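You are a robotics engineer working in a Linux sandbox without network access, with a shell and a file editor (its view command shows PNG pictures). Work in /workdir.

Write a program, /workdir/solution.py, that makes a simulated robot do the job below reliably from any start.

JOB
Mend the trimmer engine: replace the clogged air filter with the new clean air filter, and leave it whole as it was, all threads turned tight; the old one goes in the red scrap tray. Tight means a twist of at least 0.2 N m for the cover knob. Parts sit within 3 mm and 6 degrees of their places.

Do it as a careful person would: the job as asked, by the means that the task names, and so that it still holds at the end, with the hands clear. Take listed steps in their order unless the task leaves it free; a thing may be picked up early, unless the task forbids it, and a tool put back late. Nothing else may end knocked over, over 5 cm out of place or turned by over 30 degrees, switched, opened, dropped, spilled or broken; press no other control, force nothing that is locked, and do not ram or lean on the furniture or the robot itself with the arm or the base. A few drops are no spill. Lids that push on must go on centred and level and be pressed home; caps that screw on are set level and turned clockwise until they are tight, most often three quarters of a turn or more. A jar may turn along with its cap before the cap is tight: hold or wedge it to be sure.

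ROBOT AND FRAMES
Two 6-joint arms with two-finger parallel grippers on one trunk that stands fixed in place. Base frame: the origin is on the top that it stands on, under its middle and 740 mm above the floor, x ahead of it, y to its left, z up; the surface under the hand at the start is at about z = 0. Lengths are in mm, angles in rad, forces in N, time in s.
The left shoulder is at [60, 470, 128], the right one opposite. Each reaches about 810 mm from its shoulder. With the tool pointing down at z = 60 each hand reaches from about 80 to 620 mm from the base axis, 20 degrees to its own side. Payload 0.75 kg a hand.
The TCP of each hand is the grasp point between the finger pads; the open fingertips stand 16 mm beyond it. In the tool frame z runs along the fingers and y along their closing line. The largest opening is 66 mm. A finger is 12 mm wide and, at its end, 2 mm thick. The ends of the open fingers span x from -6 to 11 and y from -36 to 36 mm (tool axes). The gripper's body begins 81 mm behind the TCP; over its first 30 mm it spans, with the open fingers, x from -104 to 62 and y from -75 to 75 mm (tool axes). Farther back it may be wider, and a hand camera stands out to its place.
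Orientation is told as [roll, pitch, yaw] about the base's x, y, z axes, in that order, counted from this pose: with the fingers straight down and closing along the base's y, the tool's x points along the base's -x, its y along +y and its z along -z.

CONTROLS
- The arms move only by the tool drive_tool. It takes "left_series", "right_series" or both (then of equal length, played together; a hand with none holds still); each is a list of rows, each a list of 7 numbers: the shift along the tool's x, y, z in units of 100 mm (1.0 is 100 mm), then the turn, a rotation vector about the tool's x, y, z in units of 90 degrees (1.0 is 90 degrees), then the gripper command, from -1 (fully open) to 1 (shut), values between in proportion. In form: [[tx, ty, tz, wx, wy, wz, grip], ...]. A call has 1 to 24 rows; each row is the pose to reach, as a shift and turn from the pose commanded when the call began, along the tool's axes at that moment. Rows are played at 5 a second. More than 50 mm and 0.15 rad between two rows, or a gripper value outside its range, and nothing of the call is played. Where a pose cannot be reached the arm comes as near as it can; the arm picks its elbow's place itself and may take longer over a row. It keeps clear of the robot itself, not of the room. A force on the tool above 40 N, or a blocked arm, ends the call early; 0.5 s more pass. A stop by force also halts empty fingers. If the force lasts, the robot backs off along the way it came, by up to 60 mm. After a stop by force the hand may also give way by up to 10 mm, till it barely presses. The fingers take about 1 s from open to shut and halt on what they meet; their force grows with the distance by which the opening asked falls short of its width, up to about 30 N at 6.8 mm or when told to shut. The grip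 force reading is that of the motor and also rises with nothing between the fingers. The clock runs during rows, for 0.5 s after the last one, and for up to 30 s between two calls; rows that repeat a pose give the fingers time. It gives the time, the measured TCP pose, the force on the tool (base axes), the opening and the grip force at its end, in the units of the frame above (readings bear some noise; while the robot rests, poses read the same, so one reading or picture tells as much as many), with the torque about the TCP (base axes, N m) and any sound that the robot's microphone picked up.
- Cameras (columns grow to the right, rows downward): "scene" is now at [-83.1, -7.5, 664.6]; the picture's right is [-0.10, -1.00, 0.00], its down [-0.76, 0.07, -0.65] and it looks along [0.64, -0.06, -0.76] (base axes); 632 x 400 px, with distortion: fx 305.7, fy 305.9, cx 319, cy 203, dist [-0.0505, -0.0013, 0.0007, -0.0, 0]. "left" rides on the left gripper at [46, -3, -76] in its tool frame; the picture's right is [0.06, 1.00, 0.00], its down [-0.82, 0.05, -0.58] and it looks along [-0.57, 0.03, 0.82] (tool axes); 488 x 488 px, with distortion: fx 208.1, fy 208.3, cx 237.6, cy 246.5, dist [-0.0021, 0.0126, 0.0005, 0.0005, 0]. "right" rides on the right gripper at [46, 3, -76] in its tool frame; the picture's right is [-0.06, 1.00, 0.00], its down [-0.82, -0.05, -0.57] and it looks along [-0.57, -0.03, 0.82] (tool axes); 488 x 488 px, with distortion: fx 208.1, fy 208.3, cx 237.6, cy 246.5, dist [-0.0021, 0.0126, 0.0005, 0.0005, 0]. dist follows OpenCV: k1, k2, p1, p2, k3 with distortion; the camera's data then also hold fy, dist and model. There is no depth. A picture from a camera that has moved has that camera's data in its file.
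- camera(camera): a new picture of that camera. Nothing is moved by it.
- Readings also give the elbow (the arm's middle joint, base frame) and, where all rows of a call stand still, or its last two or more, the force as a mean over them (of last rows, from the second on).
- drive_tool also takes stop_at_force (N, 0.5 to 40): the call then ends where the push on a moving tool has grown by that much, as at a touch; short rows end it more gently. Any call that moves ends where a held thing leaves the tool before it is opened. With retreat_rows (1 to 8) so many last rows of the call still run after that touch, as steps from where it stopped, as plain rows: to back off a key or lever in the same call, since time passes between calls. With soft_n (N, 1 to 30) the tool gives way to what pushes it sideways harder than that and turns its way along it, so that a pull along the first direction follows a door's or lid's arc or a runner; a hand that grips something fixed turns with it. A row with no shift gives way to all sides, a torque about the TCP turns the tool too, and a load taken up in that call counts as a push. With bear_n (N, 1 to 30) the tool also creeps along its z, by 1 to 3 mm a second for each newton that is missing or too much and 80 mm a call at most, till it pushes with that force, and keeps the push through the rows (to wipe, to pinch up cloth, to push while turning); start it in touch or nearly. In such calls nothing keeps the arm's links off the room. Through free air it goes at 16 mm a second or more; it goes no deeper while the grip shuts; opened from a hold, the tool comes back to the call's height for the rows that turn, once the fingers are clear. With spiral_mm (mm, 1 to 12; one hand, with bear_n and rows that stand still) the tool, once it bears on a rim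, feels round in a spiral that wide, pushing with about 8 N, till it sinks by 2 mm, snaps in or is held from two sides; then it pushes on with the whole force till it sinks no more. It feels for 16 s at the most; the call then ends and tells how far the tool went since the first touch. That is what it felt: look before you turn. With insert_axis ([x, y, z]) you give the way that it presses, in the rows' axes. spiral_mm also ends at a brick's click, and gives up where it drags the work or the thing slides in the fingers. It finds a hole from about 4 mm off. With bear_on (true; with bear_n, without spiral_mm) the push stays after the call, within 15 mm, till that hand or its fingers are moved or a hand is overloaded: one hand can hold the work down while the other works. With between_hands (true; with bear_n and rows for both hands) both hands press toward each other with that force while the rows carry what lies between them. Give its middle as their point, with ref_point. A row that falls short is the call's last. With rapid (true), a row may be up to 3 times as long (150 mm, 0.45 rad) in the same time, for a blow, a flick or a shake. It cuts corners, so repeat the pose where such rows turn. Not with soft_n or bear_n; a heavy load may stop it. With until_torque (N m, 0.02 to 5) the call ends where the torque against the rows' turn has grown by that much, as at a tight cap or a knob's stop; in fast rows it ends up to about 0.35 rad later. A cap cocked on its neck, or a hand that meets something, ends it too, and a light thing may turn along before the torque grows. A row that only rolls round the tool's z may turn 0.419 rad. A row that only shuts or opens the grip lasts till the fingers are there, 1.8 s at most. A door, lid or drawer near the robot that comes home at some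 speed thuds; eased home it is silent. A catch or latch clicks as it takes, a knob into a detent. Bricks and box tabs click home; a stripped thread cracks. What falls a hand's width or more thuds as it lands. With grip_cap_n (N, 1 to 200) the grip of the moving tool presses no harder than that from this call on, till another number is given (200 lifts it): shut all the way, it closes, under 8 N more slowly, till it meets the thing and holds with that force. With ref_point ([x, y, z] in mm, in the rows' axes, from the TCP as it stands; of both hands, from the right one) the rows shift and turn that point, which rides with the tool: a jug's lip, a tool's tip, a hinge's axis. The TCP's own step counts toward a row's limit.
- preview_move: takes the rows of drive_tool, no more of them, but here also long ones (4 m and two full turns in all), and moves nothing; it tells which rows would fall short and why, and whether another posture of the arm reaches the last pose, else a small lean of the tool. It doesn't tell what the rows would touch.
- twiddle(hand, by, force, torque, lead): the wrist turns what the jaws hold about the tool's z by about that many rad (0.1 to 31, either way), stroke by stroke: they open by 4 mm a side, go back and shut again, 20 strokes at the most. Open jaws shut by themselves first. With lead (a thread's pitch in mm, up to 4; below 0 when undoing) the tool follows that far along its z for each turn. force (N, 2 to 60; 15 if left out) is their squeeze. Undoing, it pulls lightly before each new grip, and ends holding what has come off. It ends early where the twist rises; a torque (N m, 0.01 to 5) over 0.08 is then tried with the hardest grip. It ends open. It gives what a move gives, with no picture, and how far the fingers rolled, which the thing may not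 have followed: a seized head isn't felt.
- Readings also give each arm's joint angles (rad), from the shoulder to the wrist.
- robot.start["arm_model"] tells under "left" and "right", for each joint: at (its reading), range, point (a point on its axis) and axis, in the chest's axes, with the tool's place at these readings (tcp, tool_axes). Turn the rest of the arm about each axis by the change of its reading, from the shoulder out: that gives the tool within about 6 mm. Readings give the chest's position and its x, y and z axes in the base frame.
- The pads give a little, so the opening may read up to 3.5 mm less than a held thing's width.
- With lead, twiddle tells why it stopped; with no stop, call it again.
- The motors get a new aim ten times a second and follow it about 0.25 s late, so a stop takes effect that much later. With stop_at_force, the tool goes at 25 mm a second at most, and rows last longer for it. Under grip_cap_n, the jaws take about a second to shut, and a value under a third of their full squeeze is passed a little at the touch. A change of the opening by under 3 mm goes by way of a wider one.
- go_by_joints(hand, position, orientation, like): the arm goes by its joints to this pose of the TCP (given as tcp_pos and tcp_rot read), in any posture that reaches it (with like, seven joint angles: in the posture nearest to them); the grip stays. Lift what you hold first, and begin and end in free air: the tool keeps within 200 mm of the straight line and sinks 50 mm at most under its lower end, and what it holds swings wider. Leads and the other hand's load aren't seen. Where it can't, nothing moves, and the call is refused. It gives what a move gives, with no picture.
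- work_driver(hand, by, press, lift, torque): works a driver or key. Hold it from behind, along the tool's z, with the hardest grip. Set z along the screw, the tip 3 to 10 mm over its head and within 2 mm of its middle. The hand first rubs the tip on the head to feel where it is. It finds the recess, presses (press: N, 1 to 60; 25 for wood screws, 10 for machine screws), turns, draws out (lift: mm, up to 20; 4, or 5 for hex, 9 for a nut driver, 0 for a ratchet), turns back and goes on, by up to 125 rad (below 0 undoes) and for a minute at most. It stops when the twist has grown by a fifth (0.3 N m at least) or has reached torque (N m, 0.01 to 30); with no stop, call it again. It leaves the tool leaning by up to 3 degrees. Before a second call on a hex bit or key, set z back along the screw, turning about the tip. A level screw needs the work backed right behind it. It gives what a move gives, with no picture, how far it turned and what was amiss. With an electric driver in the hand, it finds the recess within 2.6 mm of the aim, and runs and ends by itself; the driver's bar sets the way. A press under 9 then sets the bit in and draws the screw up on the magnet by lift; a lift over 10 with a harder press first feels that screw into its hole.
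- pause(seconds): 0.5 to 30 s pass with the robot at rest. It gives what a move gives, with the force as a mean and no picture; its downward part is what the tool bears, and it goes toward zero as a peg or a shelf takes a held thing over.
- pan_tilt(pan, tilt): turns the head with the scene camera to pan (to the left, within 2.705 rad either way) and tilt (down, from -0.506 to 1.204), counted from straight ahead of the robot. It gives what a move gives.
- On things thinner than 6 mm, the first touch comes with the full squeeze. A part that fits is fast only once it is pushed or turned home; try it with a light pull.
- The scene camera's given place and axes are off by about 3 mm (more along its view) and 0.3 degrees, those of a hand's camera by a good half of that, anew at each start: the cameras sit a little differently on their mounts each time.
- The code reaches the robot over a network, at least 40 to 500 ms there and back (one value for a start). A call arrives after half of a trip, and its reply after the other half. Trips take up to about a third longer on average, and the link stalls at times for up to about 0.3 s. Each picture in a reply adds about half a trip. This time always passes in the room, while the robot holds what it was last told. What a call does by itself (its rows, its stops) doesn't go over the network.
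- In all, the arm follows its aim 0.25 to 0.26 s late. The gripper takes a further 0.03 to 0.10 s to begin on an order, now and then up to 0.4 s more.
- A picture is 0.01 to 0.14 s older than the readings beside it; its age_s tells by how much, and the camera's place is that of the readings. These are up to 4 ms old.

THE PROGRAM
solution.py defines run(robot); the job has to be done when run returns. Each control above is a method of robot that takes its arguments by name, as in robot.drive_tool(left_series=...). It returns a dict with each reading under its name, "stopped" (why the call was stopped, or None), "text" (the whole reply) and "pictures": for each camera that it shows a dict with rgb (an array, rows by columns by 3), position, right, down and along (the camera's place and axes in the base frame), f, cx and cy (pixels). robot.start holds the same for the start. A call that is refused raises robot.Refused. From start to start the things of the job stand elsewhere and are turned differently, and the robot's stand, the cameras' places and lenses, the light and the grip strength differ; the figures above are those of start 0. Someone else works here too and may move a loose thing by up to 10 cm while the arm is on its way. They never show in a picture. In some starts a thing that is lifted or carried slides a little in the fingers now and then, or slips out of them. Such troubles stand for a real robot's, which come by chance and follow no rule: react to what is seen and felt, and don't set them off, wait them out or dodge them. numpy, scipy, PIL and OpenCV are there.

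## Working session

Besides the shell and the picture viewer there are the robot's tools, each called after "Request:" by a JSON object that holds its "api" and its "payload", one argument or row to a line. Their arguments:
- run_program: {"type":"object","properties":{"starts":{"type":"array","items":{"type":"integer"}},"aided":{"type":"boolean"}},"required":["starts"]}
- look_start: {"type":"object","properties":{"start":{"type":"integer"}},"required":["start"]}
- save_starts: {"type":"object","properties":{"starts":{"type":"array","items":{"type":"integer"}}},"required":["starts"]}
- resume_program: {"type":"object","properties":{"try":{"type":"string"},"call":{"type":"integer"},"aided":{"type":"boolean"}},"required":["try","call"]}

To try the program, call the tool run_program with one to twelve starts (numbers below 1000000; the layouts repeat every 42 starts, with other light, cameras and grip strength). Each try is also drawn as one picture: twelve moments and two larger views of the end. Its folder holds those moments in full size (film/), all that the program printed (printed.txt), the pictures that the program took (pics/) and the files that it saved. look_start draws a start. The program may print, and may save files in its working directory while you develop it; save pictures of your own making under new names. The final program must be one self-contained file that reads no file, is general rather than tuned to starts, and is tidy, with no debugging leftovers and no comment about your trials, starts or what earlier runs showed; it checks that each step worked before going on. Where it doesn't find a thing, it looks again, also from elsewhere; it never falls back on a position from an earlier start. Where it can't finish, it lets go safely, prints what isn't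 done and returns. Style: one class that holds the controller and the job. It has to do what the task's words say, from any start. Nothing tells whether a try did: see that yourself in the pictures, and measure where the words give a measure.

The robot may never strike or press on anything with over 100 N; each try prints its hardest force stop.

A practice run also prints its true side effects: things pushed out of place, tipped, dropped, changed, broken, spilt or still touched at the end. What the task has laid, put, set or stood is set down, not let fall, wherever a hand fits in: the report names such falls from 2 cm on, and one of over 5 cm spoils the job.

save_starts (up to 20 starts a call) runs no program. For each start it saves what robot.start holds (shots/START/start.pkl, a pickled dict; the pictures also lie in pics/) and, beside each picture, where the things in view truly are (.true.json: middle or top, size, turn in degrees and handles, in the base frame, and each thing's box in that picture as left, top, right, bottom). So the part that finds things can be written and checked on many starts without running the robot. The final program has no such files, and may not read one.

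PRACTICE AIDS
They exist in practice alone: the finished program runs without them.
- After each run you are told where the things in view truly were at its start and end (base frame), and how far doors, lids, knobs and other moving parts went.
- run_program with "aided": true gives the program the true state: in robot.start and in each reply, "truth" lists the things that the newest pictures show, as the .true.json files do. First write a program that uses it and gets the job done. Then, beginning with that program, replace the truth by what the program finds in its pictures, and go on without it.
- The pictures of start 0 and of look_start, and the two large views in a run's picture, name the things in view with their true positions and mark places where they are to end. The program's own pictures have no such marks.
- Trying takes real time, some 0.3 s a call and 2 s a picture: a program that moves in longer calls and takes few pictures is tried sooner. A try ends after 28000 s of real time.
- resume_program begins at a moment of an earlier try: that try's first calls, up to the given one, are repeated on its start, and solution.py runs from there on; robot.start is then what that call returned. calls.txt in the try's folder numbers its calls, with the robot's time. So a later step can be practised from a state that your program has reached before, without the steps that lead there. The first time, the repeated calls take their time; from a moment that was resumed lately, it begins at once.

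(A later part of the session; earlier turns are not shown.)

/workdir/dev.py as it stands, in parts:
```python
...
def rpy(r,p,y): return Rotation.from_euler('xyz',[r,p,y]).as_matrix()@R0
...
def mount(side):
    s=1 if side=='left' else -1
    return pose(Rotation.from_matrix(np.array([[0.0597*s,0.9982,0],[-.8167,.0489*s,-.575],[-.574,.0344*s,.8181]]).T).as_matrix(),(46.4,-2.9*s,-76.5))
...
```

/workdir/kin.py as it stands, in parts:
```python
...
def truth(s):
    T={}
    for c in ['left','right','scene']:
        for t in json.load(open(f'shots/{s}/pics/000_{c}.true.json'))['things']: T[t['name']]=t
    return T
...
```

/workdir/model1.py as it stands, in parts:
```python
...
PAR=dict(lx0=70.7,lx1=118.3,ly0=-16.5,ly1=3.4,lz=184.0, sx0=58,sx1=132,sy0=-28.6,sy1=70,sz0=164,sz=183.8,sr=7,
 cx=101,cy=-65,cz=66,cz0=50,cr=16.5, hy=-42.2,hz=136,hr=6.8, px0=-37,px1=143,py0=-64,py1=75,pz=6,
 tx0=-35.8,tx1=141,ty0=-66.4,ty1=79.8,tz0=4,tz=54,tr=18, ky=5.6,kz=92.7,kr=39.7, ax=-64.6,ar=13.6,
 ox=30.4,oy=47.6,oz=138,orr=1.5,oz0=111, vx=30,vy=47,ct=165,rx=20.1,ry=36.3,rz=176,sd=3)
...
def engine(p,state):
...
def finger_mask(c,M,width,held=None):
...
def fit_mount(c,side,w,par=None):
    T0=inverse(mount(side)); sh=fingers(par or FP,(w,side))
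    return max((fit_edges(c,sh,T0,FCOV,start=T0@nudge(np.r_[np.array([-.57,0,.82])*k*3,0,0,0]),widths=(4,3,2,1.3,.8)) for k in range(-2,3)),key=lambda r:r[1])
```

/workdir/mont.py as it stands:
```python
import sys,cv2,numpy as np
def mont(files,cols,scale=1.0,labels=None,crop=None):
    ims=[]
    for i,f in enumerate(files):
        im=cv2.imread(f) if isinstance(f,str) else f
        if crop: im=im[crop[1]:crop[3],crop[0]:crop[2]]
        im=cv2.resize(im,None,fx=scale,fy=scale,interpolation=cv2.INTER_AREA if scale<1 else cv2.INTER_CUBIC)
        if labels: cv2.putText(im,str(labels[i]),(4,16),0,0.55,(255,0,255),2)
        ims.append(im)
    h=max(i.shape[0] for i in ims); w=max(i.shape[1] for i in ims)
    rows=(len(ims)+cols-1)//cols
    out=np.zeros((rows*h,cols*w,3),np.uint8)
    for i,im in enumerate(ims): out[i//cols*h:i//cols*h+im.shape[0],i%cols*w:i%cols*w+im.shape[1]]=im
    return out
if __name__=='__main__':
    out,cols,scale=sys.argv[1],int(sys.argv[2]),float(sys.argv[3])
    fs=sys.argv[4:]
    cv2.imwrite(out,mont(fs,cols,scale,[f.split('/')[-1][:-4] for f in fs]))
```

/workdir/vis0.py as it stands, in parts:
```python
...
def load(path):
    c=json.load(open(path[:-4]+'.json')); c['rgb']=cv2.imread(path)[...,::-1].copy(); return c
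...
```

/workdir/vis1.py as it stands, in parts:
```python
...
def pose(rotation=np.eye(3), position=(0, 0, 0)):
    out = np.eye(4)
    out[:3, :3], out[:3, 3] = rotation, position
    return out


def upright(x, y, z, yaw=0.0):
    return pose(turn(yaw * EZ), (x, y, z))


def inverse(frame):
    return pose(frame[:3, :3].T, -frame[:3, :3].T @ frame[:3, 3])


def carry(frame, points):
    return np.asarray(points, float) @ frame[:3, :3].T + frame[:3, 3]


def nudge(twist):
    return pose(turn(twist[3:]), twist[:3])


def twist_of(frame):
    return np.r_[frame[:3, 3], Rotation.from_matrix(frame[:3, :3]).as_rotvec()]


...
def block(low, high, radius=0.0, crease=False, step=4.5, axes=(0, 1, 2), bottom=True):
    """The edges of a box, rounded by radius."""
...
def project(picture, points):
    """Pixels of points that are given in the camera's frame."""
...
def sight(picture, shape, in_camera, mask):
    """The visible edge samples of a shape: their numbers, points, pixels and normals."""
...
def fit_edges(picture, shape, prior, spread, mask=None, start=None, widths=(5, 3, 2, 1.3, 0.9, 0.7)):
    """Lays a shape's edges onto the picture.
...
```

View /workdir/v/a.png

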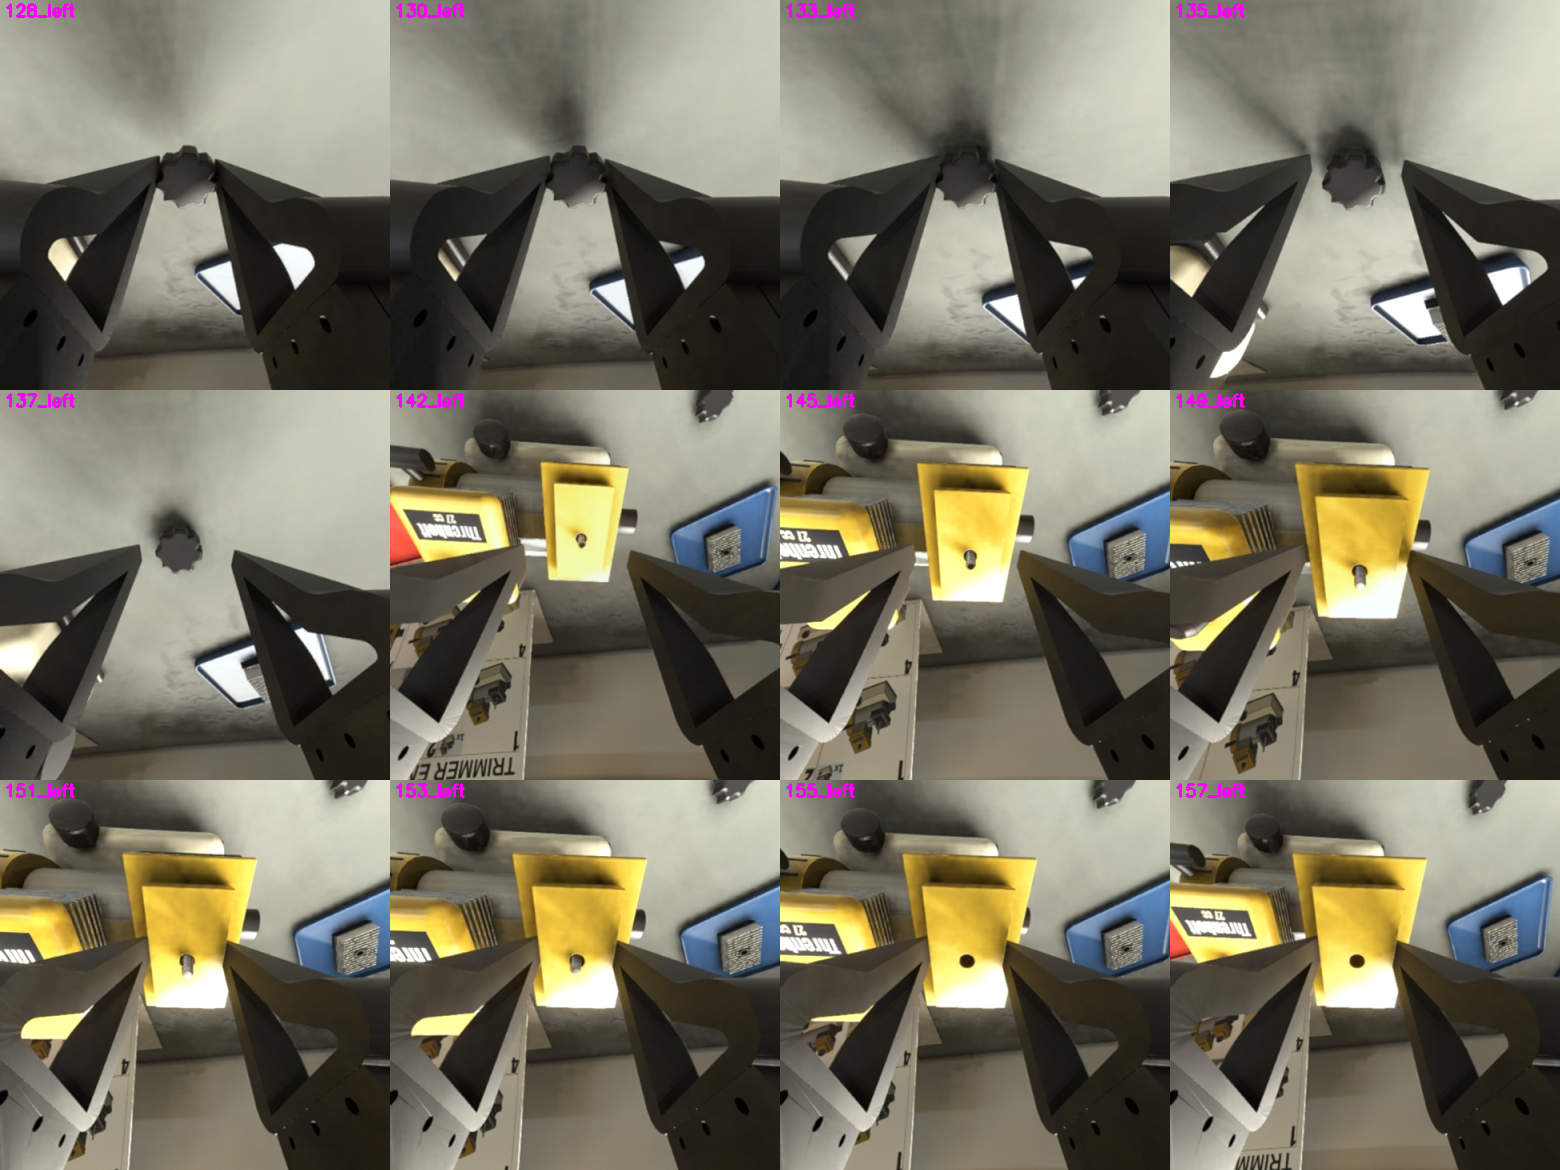

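View /workdir/v/b.png

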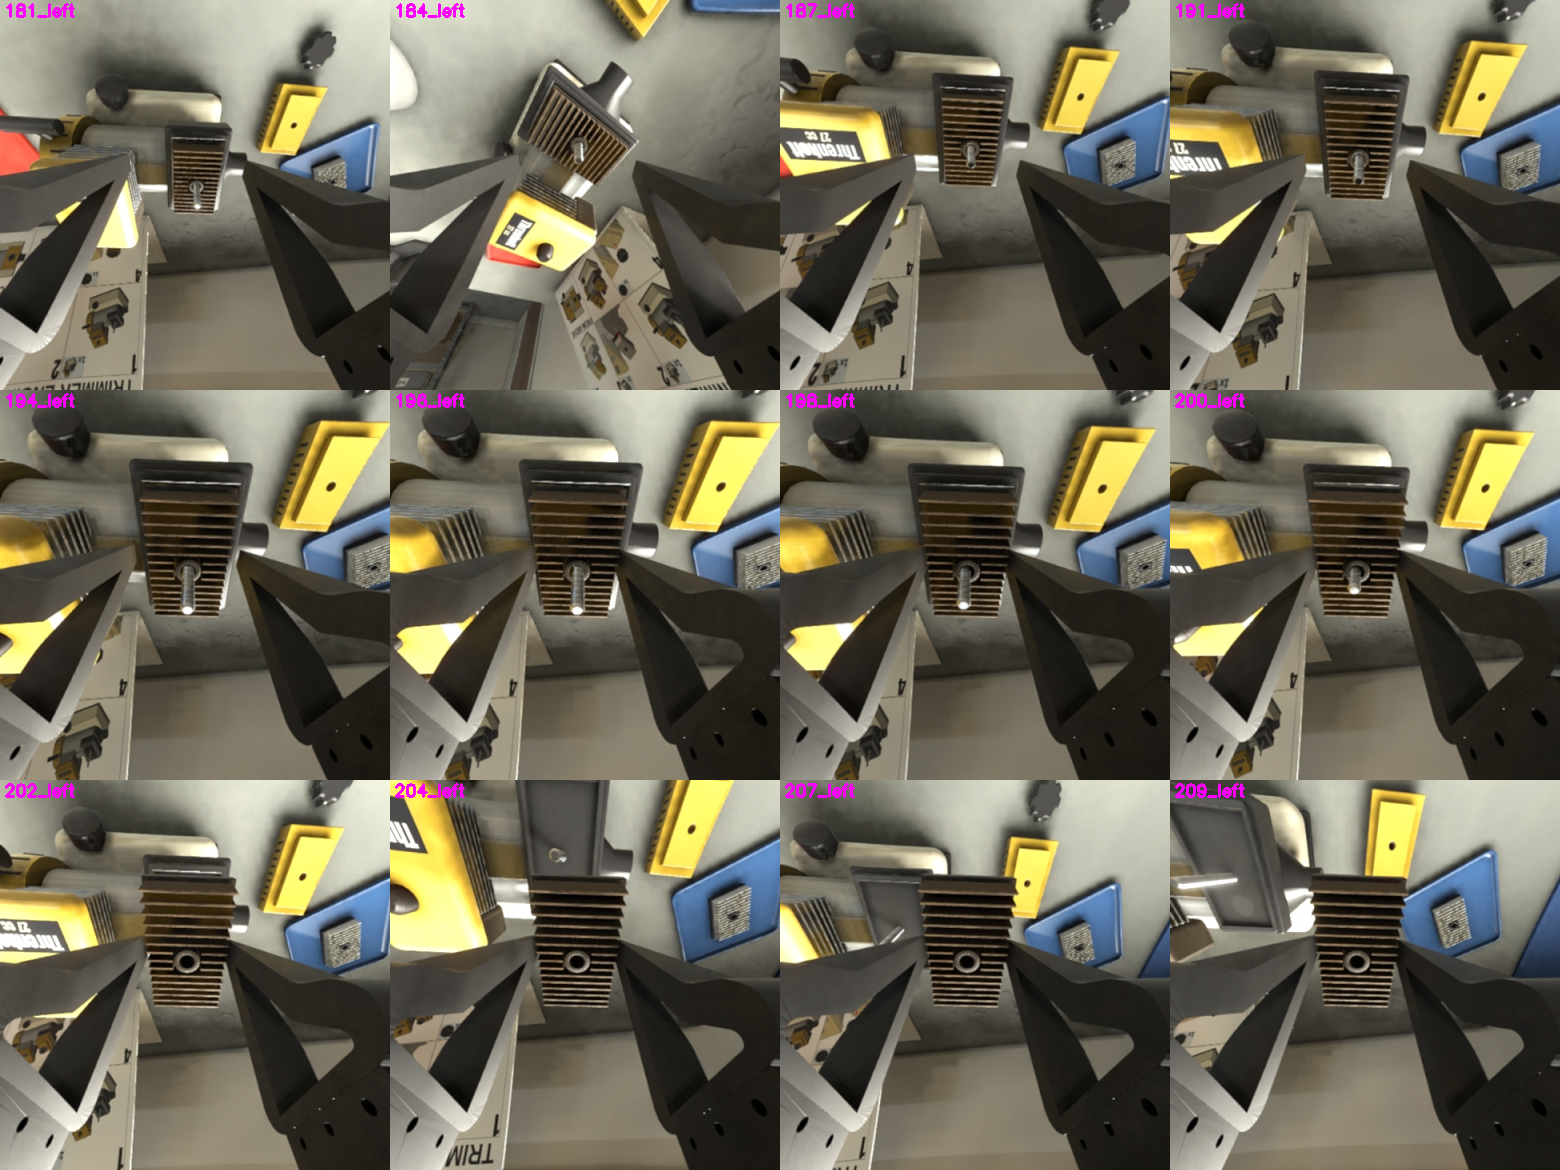

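```bash
cd /workdir; cat > an1.py <<'EOF'
from dev import *; from kin import Kin,IDX
import sys
np.set_printoptions(precision=1,suppress=True,linewidth=200)
def ik(k,T,q):
    q=q.copy()
    for i in range(8):
        p,R,A,P=k.fk(q,True); J=np.vstack([np.cross(A,p-P).T,A.T])
        e=np.r_[T[:3,3]-p,Rotation.from_matrix(T[:3,:3]@R.T).as_rotvec()]
        q+=np.linalg.lstsq(J,e,rcond=None)[0]
    return q,J
def seq(s,run):
    d=pickle.load(open(f'shots/{s}/start.pkl','rb')); k=Kin(d['arm_model']['left'],np.array([0,0,128.]))
    C=pose(rpy(*d['left_tcp_rot']),d['left_tcp_pos']); q0=np.array(d['left_joint angles'])[IDX]; out=[]
    for n,a,o in pickle.load(open(f'runs/{run}/log.pkl','rb')):
        if n=='drive_tool' and 'left_series' in a:
            r=np.array(a['left_series'][-1]); C=C@nudge(np.r_[r[:3]*100,r[3:6]*np.pi/2])
            q=np.array(o['left_joint angles'])[IDX]; qc,_=ik(k,C,q); T=pose(rpy(*o['left_tcp_rot']),o['left_tcp_pos']); qm,J=ik(k,T,q)
            tau=J.T@np.r_[np.array(o['left_wrist_force'])/1000,o['left_moment']]
            out.append((q,qc-q,q-q0,tau,C[:3,3]-T[:3,3],o['text'])); q0=q
    return out
if __name__=='__main__':
    s=int(sys.argv[1])
    for q,e,dq,tau,dp,t in seq(s,f'012_start{s}'): print('e',e*1000,'dq',(dq*1000).round(0),'tau',(tau*100).round(0),'dp',dp)
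EOF
python3 an1.py 10; python3 - <<'EOF'
import pickle
l=pickle.load(open('/workdir/runs/012_start10/log.pkl','rb'))
print(l[6][2]['text'])
EOF
```

```text
e [ 7.5  1.9  0.3 -6.5  2.7  3.3] dq [-518. -547.  545.    5.  -16. -509.] tau [  -7.  -21. -181.  -16. -115.    1.] dp [-0.8 -0.5 -0.1]
e [ 1.2  8.2 -5.5  0.7 -9.3 -1.7] dq [ 720.  535. -344.   -8. -173.  646.] tau [ -6.  45. 222.  -8. 162.   5.] dp [ 1.2 -3.7 -1.3]
e [  1.2  -2.   15.1   0.7 -11.7  -2.5] dq [  0.   1.  75.   0. -84.   1.] tau [   0.  -82. -140.   -8.  -33.   -2.] dp [-0.8  0.3 -3.2]
e [ 1.2  3.7 -4.2  0.7  2.9 -2.7] dq [  0.   4. -77.   0.  72.   0.] tau [-13.  68. 255. -11. 134.   0.] dp [-0.1 -0.9 -0.4]
e [-3.3  0.1  1.5  0.4 -1.3 -8.2] dq [-43.   0.  -1.   0.   3. -42.] tau [ -2.  30. 176.  -1.  92.   4.] dp [ 0.6  0.3 -0.8]
e [ 2.2  1.6 -0.9  0.7 -0.2  0.3] dq [42.  2. -2.  0.  0. 39.] tau [-1.  2. 86. -7. 59.  2.] dp [-0.4 -1.1 -0.6]
e [-0.7  5.3 -2.7  0.9 -0.1 -2.6] dq [50.  3. -7.  0.  2. 50.] tau [ -6.  34. 225.  -9. 128.  -4.] dp [ 0.5 -1.2 -1. ]
e [-4.8 -1.4  6.1  0.7 -2.2 -9.7] dq [-43.   0.   0.   0.   0. -40.] tau [ -8. -33. -26.  -6.  -5.   3.] dp [ 1.1  0.9 -1.3]
e [ -2.8 -11.3  10.6   0.7 -10.8  -6.5] dq [ -2.   0.  92.   0. -78.  -3.] tau [  42.  -29. -223.   17. -130.   -0.] dp [0.4 1.6 1.2]
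e [ -0.7 -13.7   6.2   0.7  -6.1  -4.4] dq [  2. -59.  81.   0. -20.   2.] tau [ -16.   25. -226.  -14. -158.    1.] dp [-0.7  1.2  2.7]
e [-2.8  9.7 -9.6  0.7  2.3 -6.5] dq [ -2.  38. -61.   0.   7.  -2.] tau [ 39.  38. 211.  18. 112.   0.] dp [ 2.2 -1.9 -0.9]
e [ -7.2   6.7  -6.4   0.6   2.  -10.9] dq [-5.  2. -2.  0.  0. -5.] tau [  8.  41. 212.  -0. 115.   1.] dp [ 2.9 -0.6 -0.7]
e [ 1.2  5.7 -3.6  0.7  0.3 -4.5] dq [ 1.  2. -4.  0.  2.  3.] tau [  8.  81. 270.   1. 131.   1.] dp [ 0.3 -1.4 -1.3]
e [ 1.7  5.7 -3.9  0.7  0.6 -2. ] dq [ 9.  1. -1.  0.  0.  7.] tau [ -5.  49. 236. -12. 128.  -1.] dp [-0.1 -1.6 -0.7]
e [-4.8  2.7 -2.6  0.7  0.3 -8.5] dq [-3.  2.  0.  0.  0. -3.] tau [ 10.  34. 163.   5.  99.   1.] dp [ 1.7 -0.1 -0.7]
e [ 0.6  2.8 -3.3 -2.2  2.4 -2.3] dq [ 19.  61. -75. -44. 101.  12.] tau [ -5.  48. 237.  14. 131.  -1.] dp [ 0.2 -0.2 -0.4]
e [ -4.8 -18.3  13.4   6.6 -11.7  -6.5] dq [-19. -40.  59.  38. -89. -14.] tau [   7.  -14. -259.   -3. -168.    7.] dp [-0.5  2.4  3.2]
e [ -4.5 -18.6  12.8   6.3 -12.   -2.9] dq [ -27.  -59.   77.   51. -103.  -30.] tau [   2.   14. -269.    1. -181.   -2.] dp [-0.8  2.1  3.2]
e [ 1.   7.9 -7.8 -1.8  3.6  2.3] dq [ 21.  33. -56. -42.  88.  21.] tau [-12.  75. 246.  -3. 123.  -1.] dp [ 0.5 -1.  -0.7]
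e [-3.9  6.3 -4.7  5.   2.6 -2.7] dq [-40.  36. -44.  79.  59. -31.] tau [ -8.  67. 214. -22. 103.   1.] dp [ 1.3 -0.6 -1. ]
e [  0.9 -16.3   8.3  -3.7  -6.6  -1.5] dq [ 40. -12.  28. -77. -49.  35.] tau [  -6.  -10. -279.    3. -181.   -4.] dp [-0.3  1.7  3.9]
e [  0.  -19.2  12.5  -4.1 -11.2   5.8] dq [ 48. -29.  39. -89. -51.  38.] tau [  22.   21. -210.    5. -146.   -3.] dp [-0.3  2.   3.5]
e [-5.2  4.5 -2.4  8.4  0.  -4.8] dq [-42.   8. -28.  77.  44. -35.] tau [ -4.  12. 214.  -5. 131.  -1.] dp [ 0.2 -1.  -0.9]
e [-5.1  4.7 -2.7  2.9  0.4 -8.8] dq [   0.    0.    0.    5.    0. -796.] tau [ 13.   2. 146.  14.  98.  -1.] dp [ 1.4 -0.4 -1.4]
e [ -4.9   4.8  -0.8   4.4  -1.6 -11.6] dq [   0.    0.   -2.   -2.    2. -797.] tau [-16.   9. 186.   2. 120.   1.] dp [ 1.1 -0.5 -1.4]
e [-4.8  4.7 -0.7  4.  -0.2 -9.5] dq [   0.    0.    0.    0.   -2. -802.] tau [  8. -10.  37.   7.  52.  -0.] dp [ 1.  -0.4 -1.4]
e [-0.9  4.8 -0.8  0.4  2.4  1.4] dq [ -4.   0.   0.   4.  -2. 789.] tau [-16.   7. 157.  -5.  95.  -5.] dp [ 0.1 -0.4 -1.3]
e [-3.2  2.5 -0.4  3.4  2.   2.2] dq [   2.    2.    0.   -2.    0. 1599.] tau [11.  0. 54. 12. 32. -2.] dp [ 0.1 -0.3 -1.2]
e [-3.1  2.3 -0.1  3.5  1.4  3.3] dq [  0.   0.   0.   0.   0. 799.] tau [   4.  -85. -153.   10.  -43.    1.] dp [ 0.1 -0.2 -1.2]
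e [-2.9  2.2 -0.   3.2  0.9  3.4] dq [  0.   0.   0.   0.   0. 800.] tau [ -24.  -65. -122.   -5.  -30.    1.] dp [-0.1 -0.3 -1. ]
e [-3.2  2.5 -2.4  3.4  3.  -8.8] dq [    0.     0.     2.     0.    -1. -1588.] tau [-23.  23.  95.  -9.  53.   1.] dp [-0.2 -0.2 -0.9]
e [-3.2  4.  -9.4  3.4  7.5 -4.9] dq [  0.   0. -13.   0.  14.  -4.] tau [-15.  67. 237.  -2. 117.   2.] dp [ 0.4 -0.5  1.3]
e [ 2.4 -9.4  4.6  0.4  3.6 -1.2] dq [ -178.  -218.   213.     8.     5. -1749.] tau [  -3.   -8. -247.   -7. -186.    2.] dp [-2.3  1.7  2. ]
e [ 3.6 -4.3  2.9 -1.3 -6.4  6.1] dq [-213. -192.  376.    0. -182. -221.] tau [  16.    1. -213.   11. -109.    3.] dp [-0.3 -0.4  0.7]
e [ 1.9 11.7 -4.4 -8.5  5.   7.5] dq [ -96.    3.  270.    2. -298.  -91.] tau [  -4.  -83. -106.    5.   15.    5.] dp [ 0.5  0.9 -1.3]
e [ 6.3  7.8  4.3 -7.2  3.7  9.8] dq [  94.  140.   23.   -5. -145.   99.] tau [-19. -70. -62. -19.  30.  -2.] dp [-2.2  1.2 -3.1]
e [ 10.9 -10.9   5.7   4.5  12.   12.7] dq [ 522. -264.  164.   -3.  112. 1147.] tau [  21.  -36. -212.    5. -142.   -5.] dp [-4.2  2.5  0.3]
e [ 0.4  7.3 -8.2  4.3  0.8  1. ] dq [   7. -101. -452.    0.  560.    9.] tau [ 13.  37. 109.   8.  -0.   1.] dp [-0.1 -2.2  0.9]
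e [ 1.1  9.2 -9.7  6.3 -3.9  4.5] dq [152. 108. -77.   0. -44. 349.] tau [-11.  51. 187.  -4.  95.  -0.] dp [-1.  -4.1  1. ]
e [ 1.1  7.2 -7.7  6.3 -3.9  4.5] dq [ 0.  2. -2.  0.  0.  0.] tau [-13.  35. 217.  -7. 132.  -1.] dp [-1.  -3.4  1. ]
e [ 2.8  2.9 -4.1 -2.9  3.9 -2. ] dq [ -827.   477.  -464.    13.   -19. -2217.] tau [-11.  52. 244. -12. 126.   3.] dp [ 0.1 -0.8  0.2]
e [  1.   11.3   0.5 -10.5  -1.5   3.2] dq [ -27.   64.  377.   -5. -448.  -40.] tau [ -8. -98. -75.   3.  19.   4.] dp [ 0.7  1.6 -4.2]
e [  3.1 -10.    6.6 -11.1   7.1  15.6] dq [-213. -480.  492.   -7.    1.  353.] tau [  18.  -18. -188.   24. -143.    1.] dp [-2.9  2.3  0.5]
e [  9.5  -1.7 -16.4 -10.2   8.9  15.2] dq [   0.  -73. -379.    0.  465.    1.] tau [ 11.  69.  72.  19. -40.   1.] dp [ 0.5 -0.3  5.2]
e [17.2  8.6 -8.2 -0.5 -7.  15.3] dq [  96.   33. -240.  370.   41.  185.] tau [ 25.  19. 150. -28. 105.  -1.] dp [ 1.  -5.1  1.2]
e [ 15.7   7.5   6.  -10.3  -9.2  12.4] dq [  84.    5.  377.  -75. -356.  -43.] tau [  2. -46. -52.  21.  23.   4.] dp [-1.  -1.9 -4.7]
e [17.1  0.9 -9.7 -8.1 -2.  17.2] dq [   0.    2. -128.   -9.  135.   38.] tau [  8.  73.  96.  -1. -16.   1.] dp [-0.3 -2.8  2.1]
e [  4.4  10.9 -13.7  -1.5   8.    5.5] dq [ 475.  309. -377. -291.  178.  482.] tau [ 15.  47. 217.  17. 101.  -6.] dp [ 0.4 -2.5  0.8]
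time: 9.2
left_tcp_pos: [244.1, 138.1, 246.8]
left_tcp_rot: [0.007, 0.0, -0.066]
left_wrist_force: [1.5, -2.6, 3.8]
left_moment: [0.26, 0.07, -0.02]
left_width: 66.2
left_gripper_force: 0.1
left_joint angles: [1.066, 0.073, 0.0, 1.417, -0.003, 1.656, 0.998]
left_elbow: [98.9, 397.5, 422.2]
right_tcp_pos: [200.9, -451.2, 325.5]
right_tcp_rot: [-0.004, -0.004, 0.0]
right_wrist_force: [3.2, 0.0, 2.1]
right_moment: [0.03, 0.06, 0.06]
right_width: 65.9
right_gripper_force: 0.2
right_joint angles: [0.136, -0.644, 0.0, 1.798, -0.003, 1.984, 0.134]
right_elbow: [-70.9, -489.9, 402.6]
left joints allow a turn about the tool's z of: [4.014, -1.92]
chest position: [-0.0, -0.2, 127.9]
chest axes: [[1.0, 0.0, 0.0], [0.0, 1.0, 0.0], [0.0, 0.0, 1.0]]
head pan, tilt: [0.002, 1.0]
```

```bash
cd /workdir; python3 - <<'EOF'
import re
s=open('model1.py').read()
s=re.sub(r"FP=dict\(.*\)\n","FP=dict(ax=8.68,az=15.73,bx=-1.63,bz=15.9,cx=-13.63,px=4.37,pz=-6.06,qx=-5.73,rx=15.34,sx=22.22,dx=-0.22,dy=-0.13,dz=0.29)\n",s,1)
open('model1.py','w').write(s)
EOF
python3 mont.py v/a.png 5 0.65 $(ls runs/012_start10/pics/*left.png | sed -n '1p;2p;15p;23p;25p;28p;29p;31p;32p;33p;34p;35p;36p;37p;38p;39p;40p;41p;42p'); python3 mont.py v/b.png 2 1.25 runs/012_start{10,20,28,39}/pics/*scene.png
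```

```text
<stdin>:3: DeprecationWarning: 'count' is passed as positional argument
```

View /workdir/v/a.png

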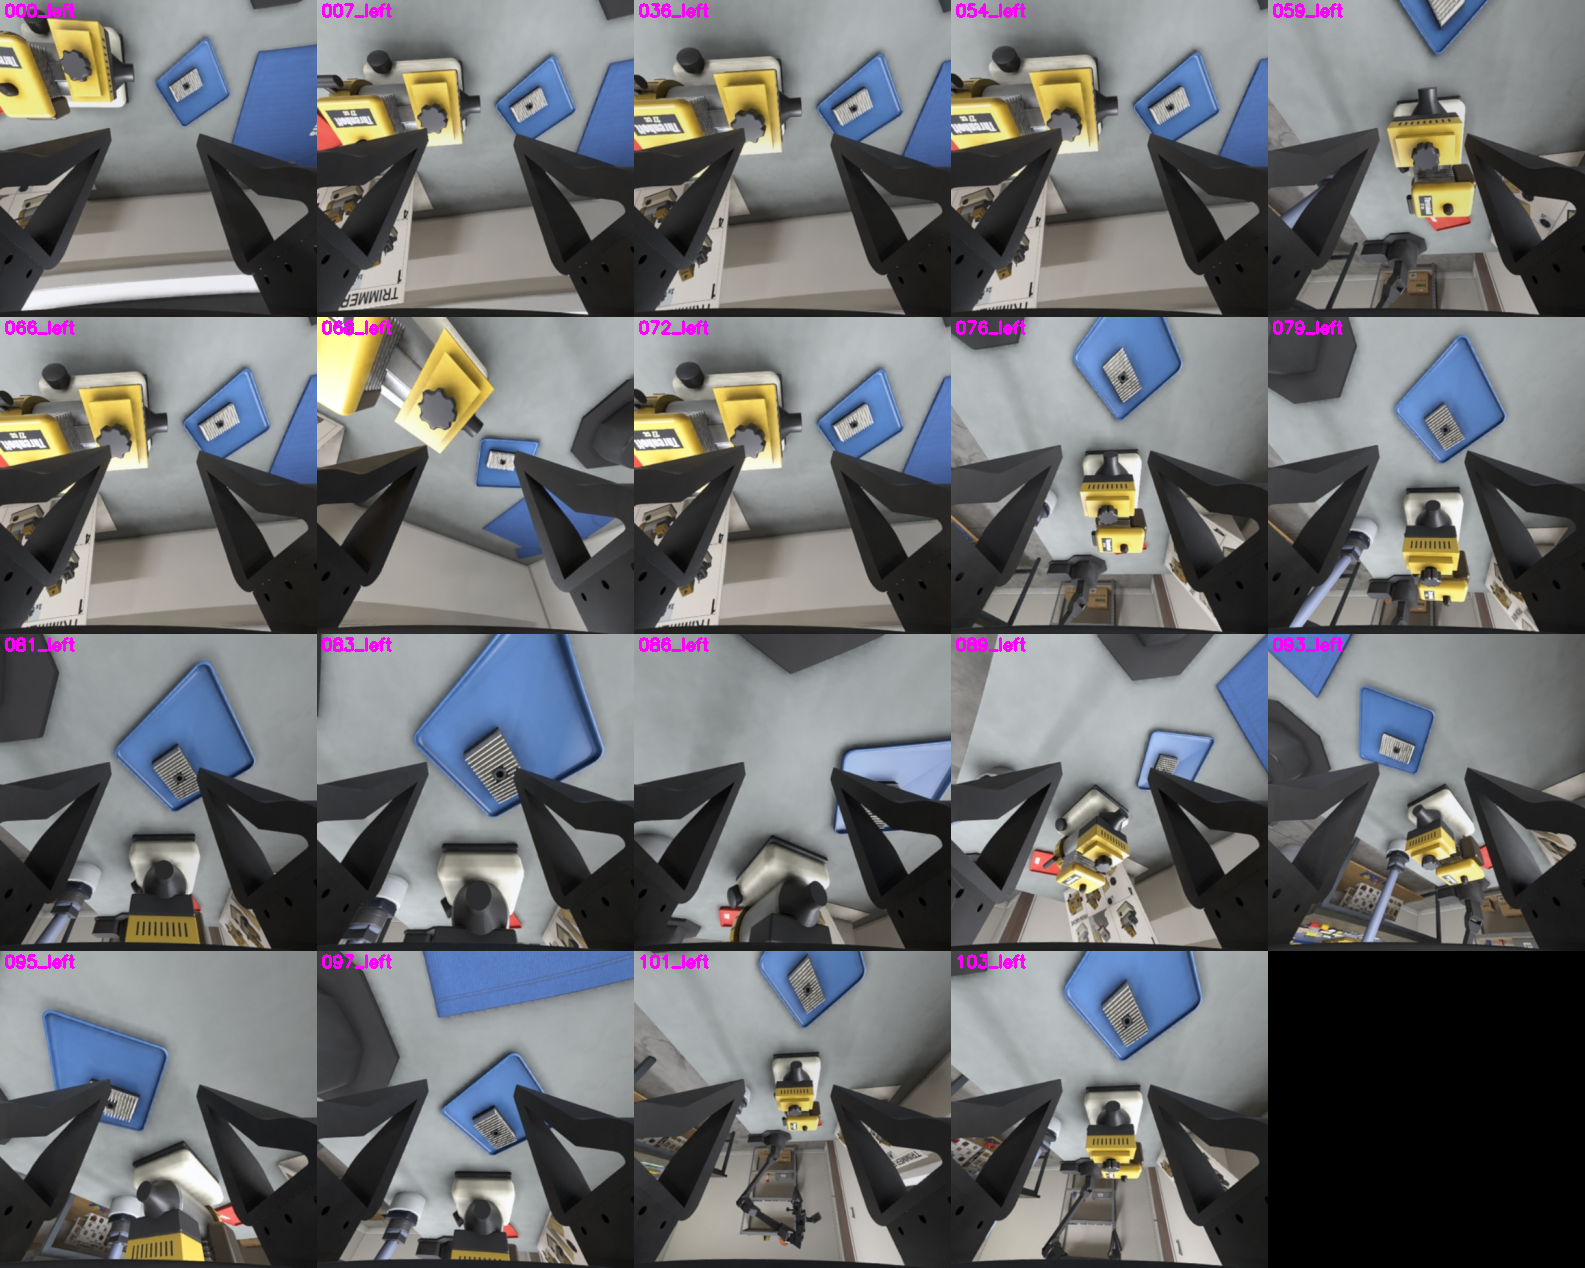

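View /workdir/v/b.png

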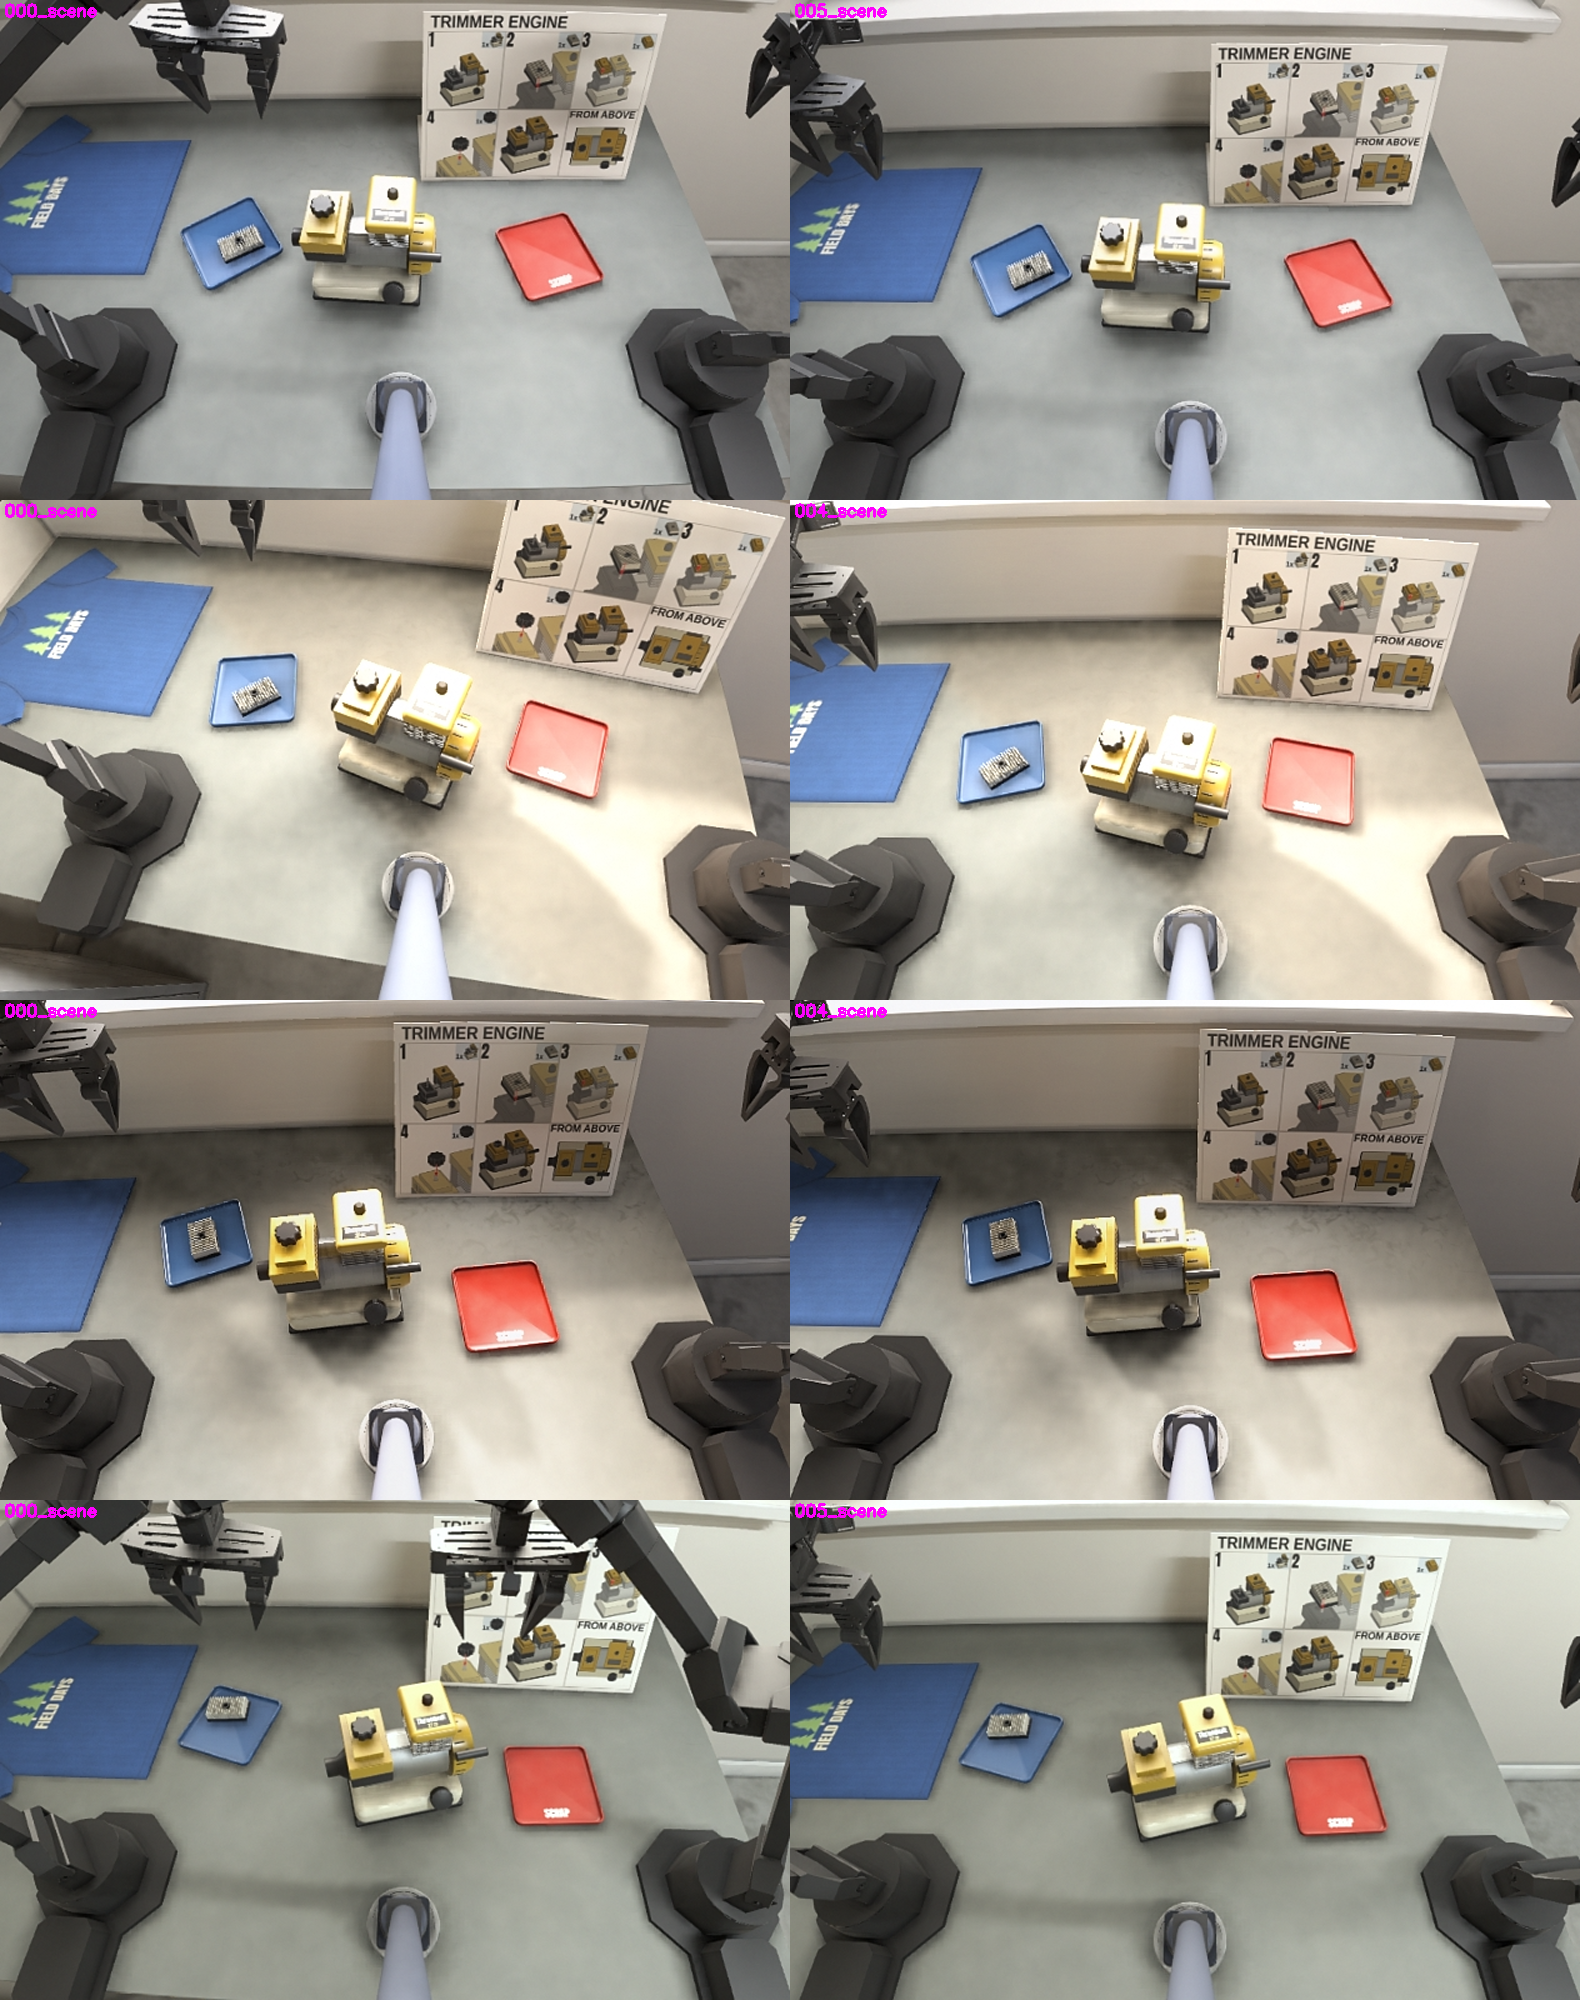

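```bash
cd /workdir; cat > vis2.py <<'EOF'
from vis1 import *


def grain(picture, blur, mask=None):
    """The run of the edges near each pixel, as a complex number of twice their normal's angle."""
    image = cv2.GaussianBlur(picture["rgb"].astype(np.float32), (0, 0), 0.7)
    gx, gy = cv2.Sobel(image, -1, 1, 0, scale=0.25), cv2.Sobel(image, -1, 0, 1, scale=0.25)
    xx, yy, xy = (gx * gx).sum(2), (gy * gy).sum(2), (gx * gy).sum(2)
    field = np.dstack([xx - yy, 2 * xy]) / (xx + yy + 14.0 ** 2)[..., None]
    if mask is not None:
        field[mask > 0] = 0
    field = cv2.GaussianBlur(field, (0, 0), blur)
    field = field[..., 0] + 1j * field[..., 1]
    field /= np.abs(field) + 1.0 / blur
    field[[0, -1]] = field[:, [0, -1]] = 0
    return field


def agreement(picture, field, shape, reference, twists, most=220):
    """How well the shape's edges run with the picture's, for small twists from a pose."""
    _, points, pixels, normals = sight(picture, shape, reference, None)
    if len(points) < 8:
        return np.zeros(len(twists))
    pick = np.linspace(0, len(points) - 1, min(most, len(points))).astype(int)
    points, pixels, normals = points[pick], pixels[pick], normals[pick]
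    slopes = np.stack([(project(picture, carry(reference @ nudge(e), points)) - pixels).ravel() / e.max()
                       for e in np.diag([0.1] * 3 + [1e-3] * 3)])
    at = (twists @ slopes + pixels.ravel() + 0.5).astype(np.int32)
    columns, rows = at[:, 0::2].clip(0, field.shape[1] - 1), at[:, 1::2].clip(0, field.shape[0] - 1)
    return (field[rows, columns] @ (normals[:, 0] - 1j * normals[:, 1]) ** 2).real / len(points)


def track(picture, shape, prior, spread, mask=None, tries=3):
    """Finds a shape near an uncertain pose; gives what fit_edges gives."""
    chance = np.random.default_rng(0)
    root = np.linalg.cholesky(spread)
    draws = chance.normal(size=(3000, 6)) * 1.3
    for blur, scatter in ((5, 0.5), (3, 0.3), (2, 0.15), (1.5, 0)):
        scores = agreement(picture, grain(picture, blur, mask), shape, prior, draws @ root.T)
        draws = draws[np.argsort(0.002 * (draws ** 2).sum(1) - scores)]
        if scatter:
            draws = np.repeat(draws[:50], 40, 0) + chance.normal(size=(2000, 6)) * scatter
    starts = [prior] + [prior @ nudge(root @ draw) for draw in draws[:40 * tries:40]]
    fits = [fit_edges(picture, shape, prior, spread, mask, start, (3, 2, 1.3, 0.9, 0.7)) for start in starts]
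    return max(fits, key=lambda fit: fit[1])
EOF
cat > data1.py <<'EOF'
from model1 import *; from vis2 import *; from kin import Kin,IDX
def items(run):
    log=pickle.load(open(f'runs/{run}/log.pkl','rb')); last=None; out=[]
    for n,k,o in log:
        if 'time' in o: last=o
        if n=='camera' and k['camera']!='scene' and last is not None:
            c=dict(o['pictures'][k['camera']]); c['side']=k['camera']; c['q']=np.array(last[c['side']+'_joint angles'])[IDX]; c['w']=last[c['side']+'_width']
            c['tool']=pose(rpy(*last[c['side']+'_tcp_rot']),last[c['side']+'_tcp_pos']); c['F']=last[c['side']+'_wrist_force']; c['M']=last[c['side']+'_moment']
            c['truth']={t['name']:t for t in o.get('truth',[])}; c['run']=run; c['i']=len(out); out.append(c)
    return out
def lift(T):
    R,p=T[:3,:3],T[:3,3]; P=np.cross(np.eye(3),p); return np.block([[R,P@R],[np.zeros((3,3)),R]])
EOF
cat > an2.py <<'EOF'
from data1 import *; import time; from kin import truth
np.set_printoptions(precision=1,suppress=True,linewidth=200)
sh=engine(PAR,'knob'); ALL=[]
for s,run in [(10,'012_start10'),(20,'012_start20'),(28,'012_start28'),(39,'012_start39'),(6,'011_start6')]:
    V=items(run); d=pickle.load(open(f'shots/{s}/start.pkl','rb')); k=Kin(d['arm_model']['left'],np.array([0,0,128.]))
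    t=truth(s)['cover knob']; E=upright(*t['centre'][:2],150,np.radians(t['yaw']))
    Ms=[fit_mount(c,'left',c['w']) for c in V[::4] if c['side']=='left']; tw=np.array([twist_of(mount('left')@m[0]) for m in Ms]); print(s,'mount',np.median(tw,0)*[1,1,1,1e3,1e3,1e3],tw.std(0)[:3])
    M=inverse(inverse(mount('left'))@nudge(np.median(tw,0)))
    x=np.zeros(9); P=np.diag([.025]*6+[4,4,4])**2; t0=time.time()
    for c in V:
        if c['side']!='left': continue
        c['mount']=M; c['E']=E; c['s0']=s; c['state']='knob'
        p0,R0_=k.fk(c['q']); p,R,A,Pt=k.fk(c['q']+x[:6],True); tool=pose(R,p+x[6:])@inverse(pose(R0_,p0))@c['tool']
        T0=inverse(tool@M)@E
        Jw=np.c_[np.vstack([np.cross(Pt,A).T,A.T]),np.vstack([np.eye(3),np.zeros((3,3))])]; H=-lift(inverse(E))@Jw
        N=lift(inverse(E)@tool); N=N@np.diag([2,2,2,.012,.012,.012])**2@N.T; S=H@P@H.T+N
        c['mask']=finger_mask(c,M,c['w'])
        T,sup,n,info,pull=track(c,sh,T0,S,c['mask']); c['T']=T; c['sup']=sup; c['n']=n; c['T0']=T0; c['cov']=S
        tw=twist_of(inverse(T0)@T)
        if sup>0.45:
            K=P@H.T@np.linalg.inv(S); x+=K@tw; P=P-K@H@P
        ALL.append(c)
    print([round(c['sup'],2) for c in V if 'sup' in c]); print('x',x[:6]*1000,x[6:],time.time()-t0)
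pickle.dump(ALL,open('V3.pkl','wb'))
EOF
python3 an2.py | sed 's/np.float64//g; s/[()]//g'
```

```text
10 mount [-1.3 -0.3  1.8 -3.7 -0.1  1. ] [0. 0. 0.]
[0.77, 0.76, 0.77, 0.77, 0.78, 0.77, 0.79, 0.76, 0.76, 0.75, 0.76, 0.74, 0.73, 0.73, 0.78, 0.77, 0.76, 0.74, 0.74, 0.76, 0.74, 0.73, 0.76, 0.74, 0.78, 0.75, 0.74, 0.75, 0.87, 0.74, 0.78, 0.79, 0.54, 0.6, 0.55, 0.79, 0.8, 0.66, 0.66, 0.81, 0.79, 0.79]
x [   7.7   13.7  -16.2  -10.6   51.8 -110.3] [7.6 3.6 2.9] 7.253930330276489
20 mount [-0.4 -0.7 -1.3 -1.6 -0.1  0.3] [0. 0. 0.]
[0.76, 0.73, 0.76, 0.77, 0.77, 0.75, 0.74, 0.75, 0.77, 0.74, 0.75, 0.76, 0.73, 0.74, 0.72, 0.75, 0.75, 0.77, 0.76, 0.74, 0.75, 0.75, 0.74, 0.72, 0.69, 0.71, 0.75, 0.74, 0.71, 0.75, 0.74, 0.75, 0.67, 0.58, 0.61, 0.82, 0.77, 0.68, 0.65, 0.8, 0.77, 0.75]
x [ 14.4  10.6 -14.9 -14.6 -38.7 -13.3] [-8.6  2.4 -0.4] 8.60267949104309
28 mount [ 1.2 -2.1 -2.7  0.6  1.1  0.2] [0. 0. 0.]
[0.81, 0.8, 0.82, 0.81, 0.82, 0.78, 0.81, 0.79, 0.78, 0.81, 0.81, 0.8, 0.79, 0.81, 0.8, 0.81, 0.81, 0.8, 0.83, 0.79, 0.79, 0.8, 0.75, 0.75, 0.74, 0.74, 0.81, 0.84, 0.85, 0.8, 0.78, 0.77, 0.68, 0.68, 0.57, 0.82, 0.81, 0.76, 0.74, 0.81, 0.8, 0.78]
x [  5.9   8.6 -10.6  -0.7  -5.5  26.4] [-1.2  4.   1.2] 7.947329521179199
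39 mount [-0.7  0.2  0.3 -3.4 -0.4  0.7] [0.  0.  0.1]
[0.8, 0.81, 0.8, 0.8, 0.8, 0.79, 0.8, 0.8, 0.78, 0.8, 0.8, 0.81, 0.82, 0.8, 0.8, 0.79, 0.79, 0.79, 0.79, 0.81, 0.77, 0.79, 0.77, 0.76, 0.81, 0.76, 0.8, 0.81, 0.83, 0.82, 0.8, 0.79, 0.73, 0.7, 0.63, 0.78, 0.81, 0.71, 0.67, 0.82, 0.78, 0.82]
x [  37.6   13.    -1.6 -109.6   28.9  -19.2] [ 7.2 -2.7  4.3] 6.980236291885376
6 mount [ 0.4 -0.8  0.3 -1.6 -0.1  0.7] [0.  0.  0.1]
[0.77, 0.75, 0.74, 0.74, 0.77, 0.8, 0.79, 0.76, 0.8, 0.81, 0.8, 0.74, 0.74]
x [ 33.5   0.7   5.5 -50.2 -36.4  20.1] [-1.2 -0.2 -0.9] 2.379976511001587
```

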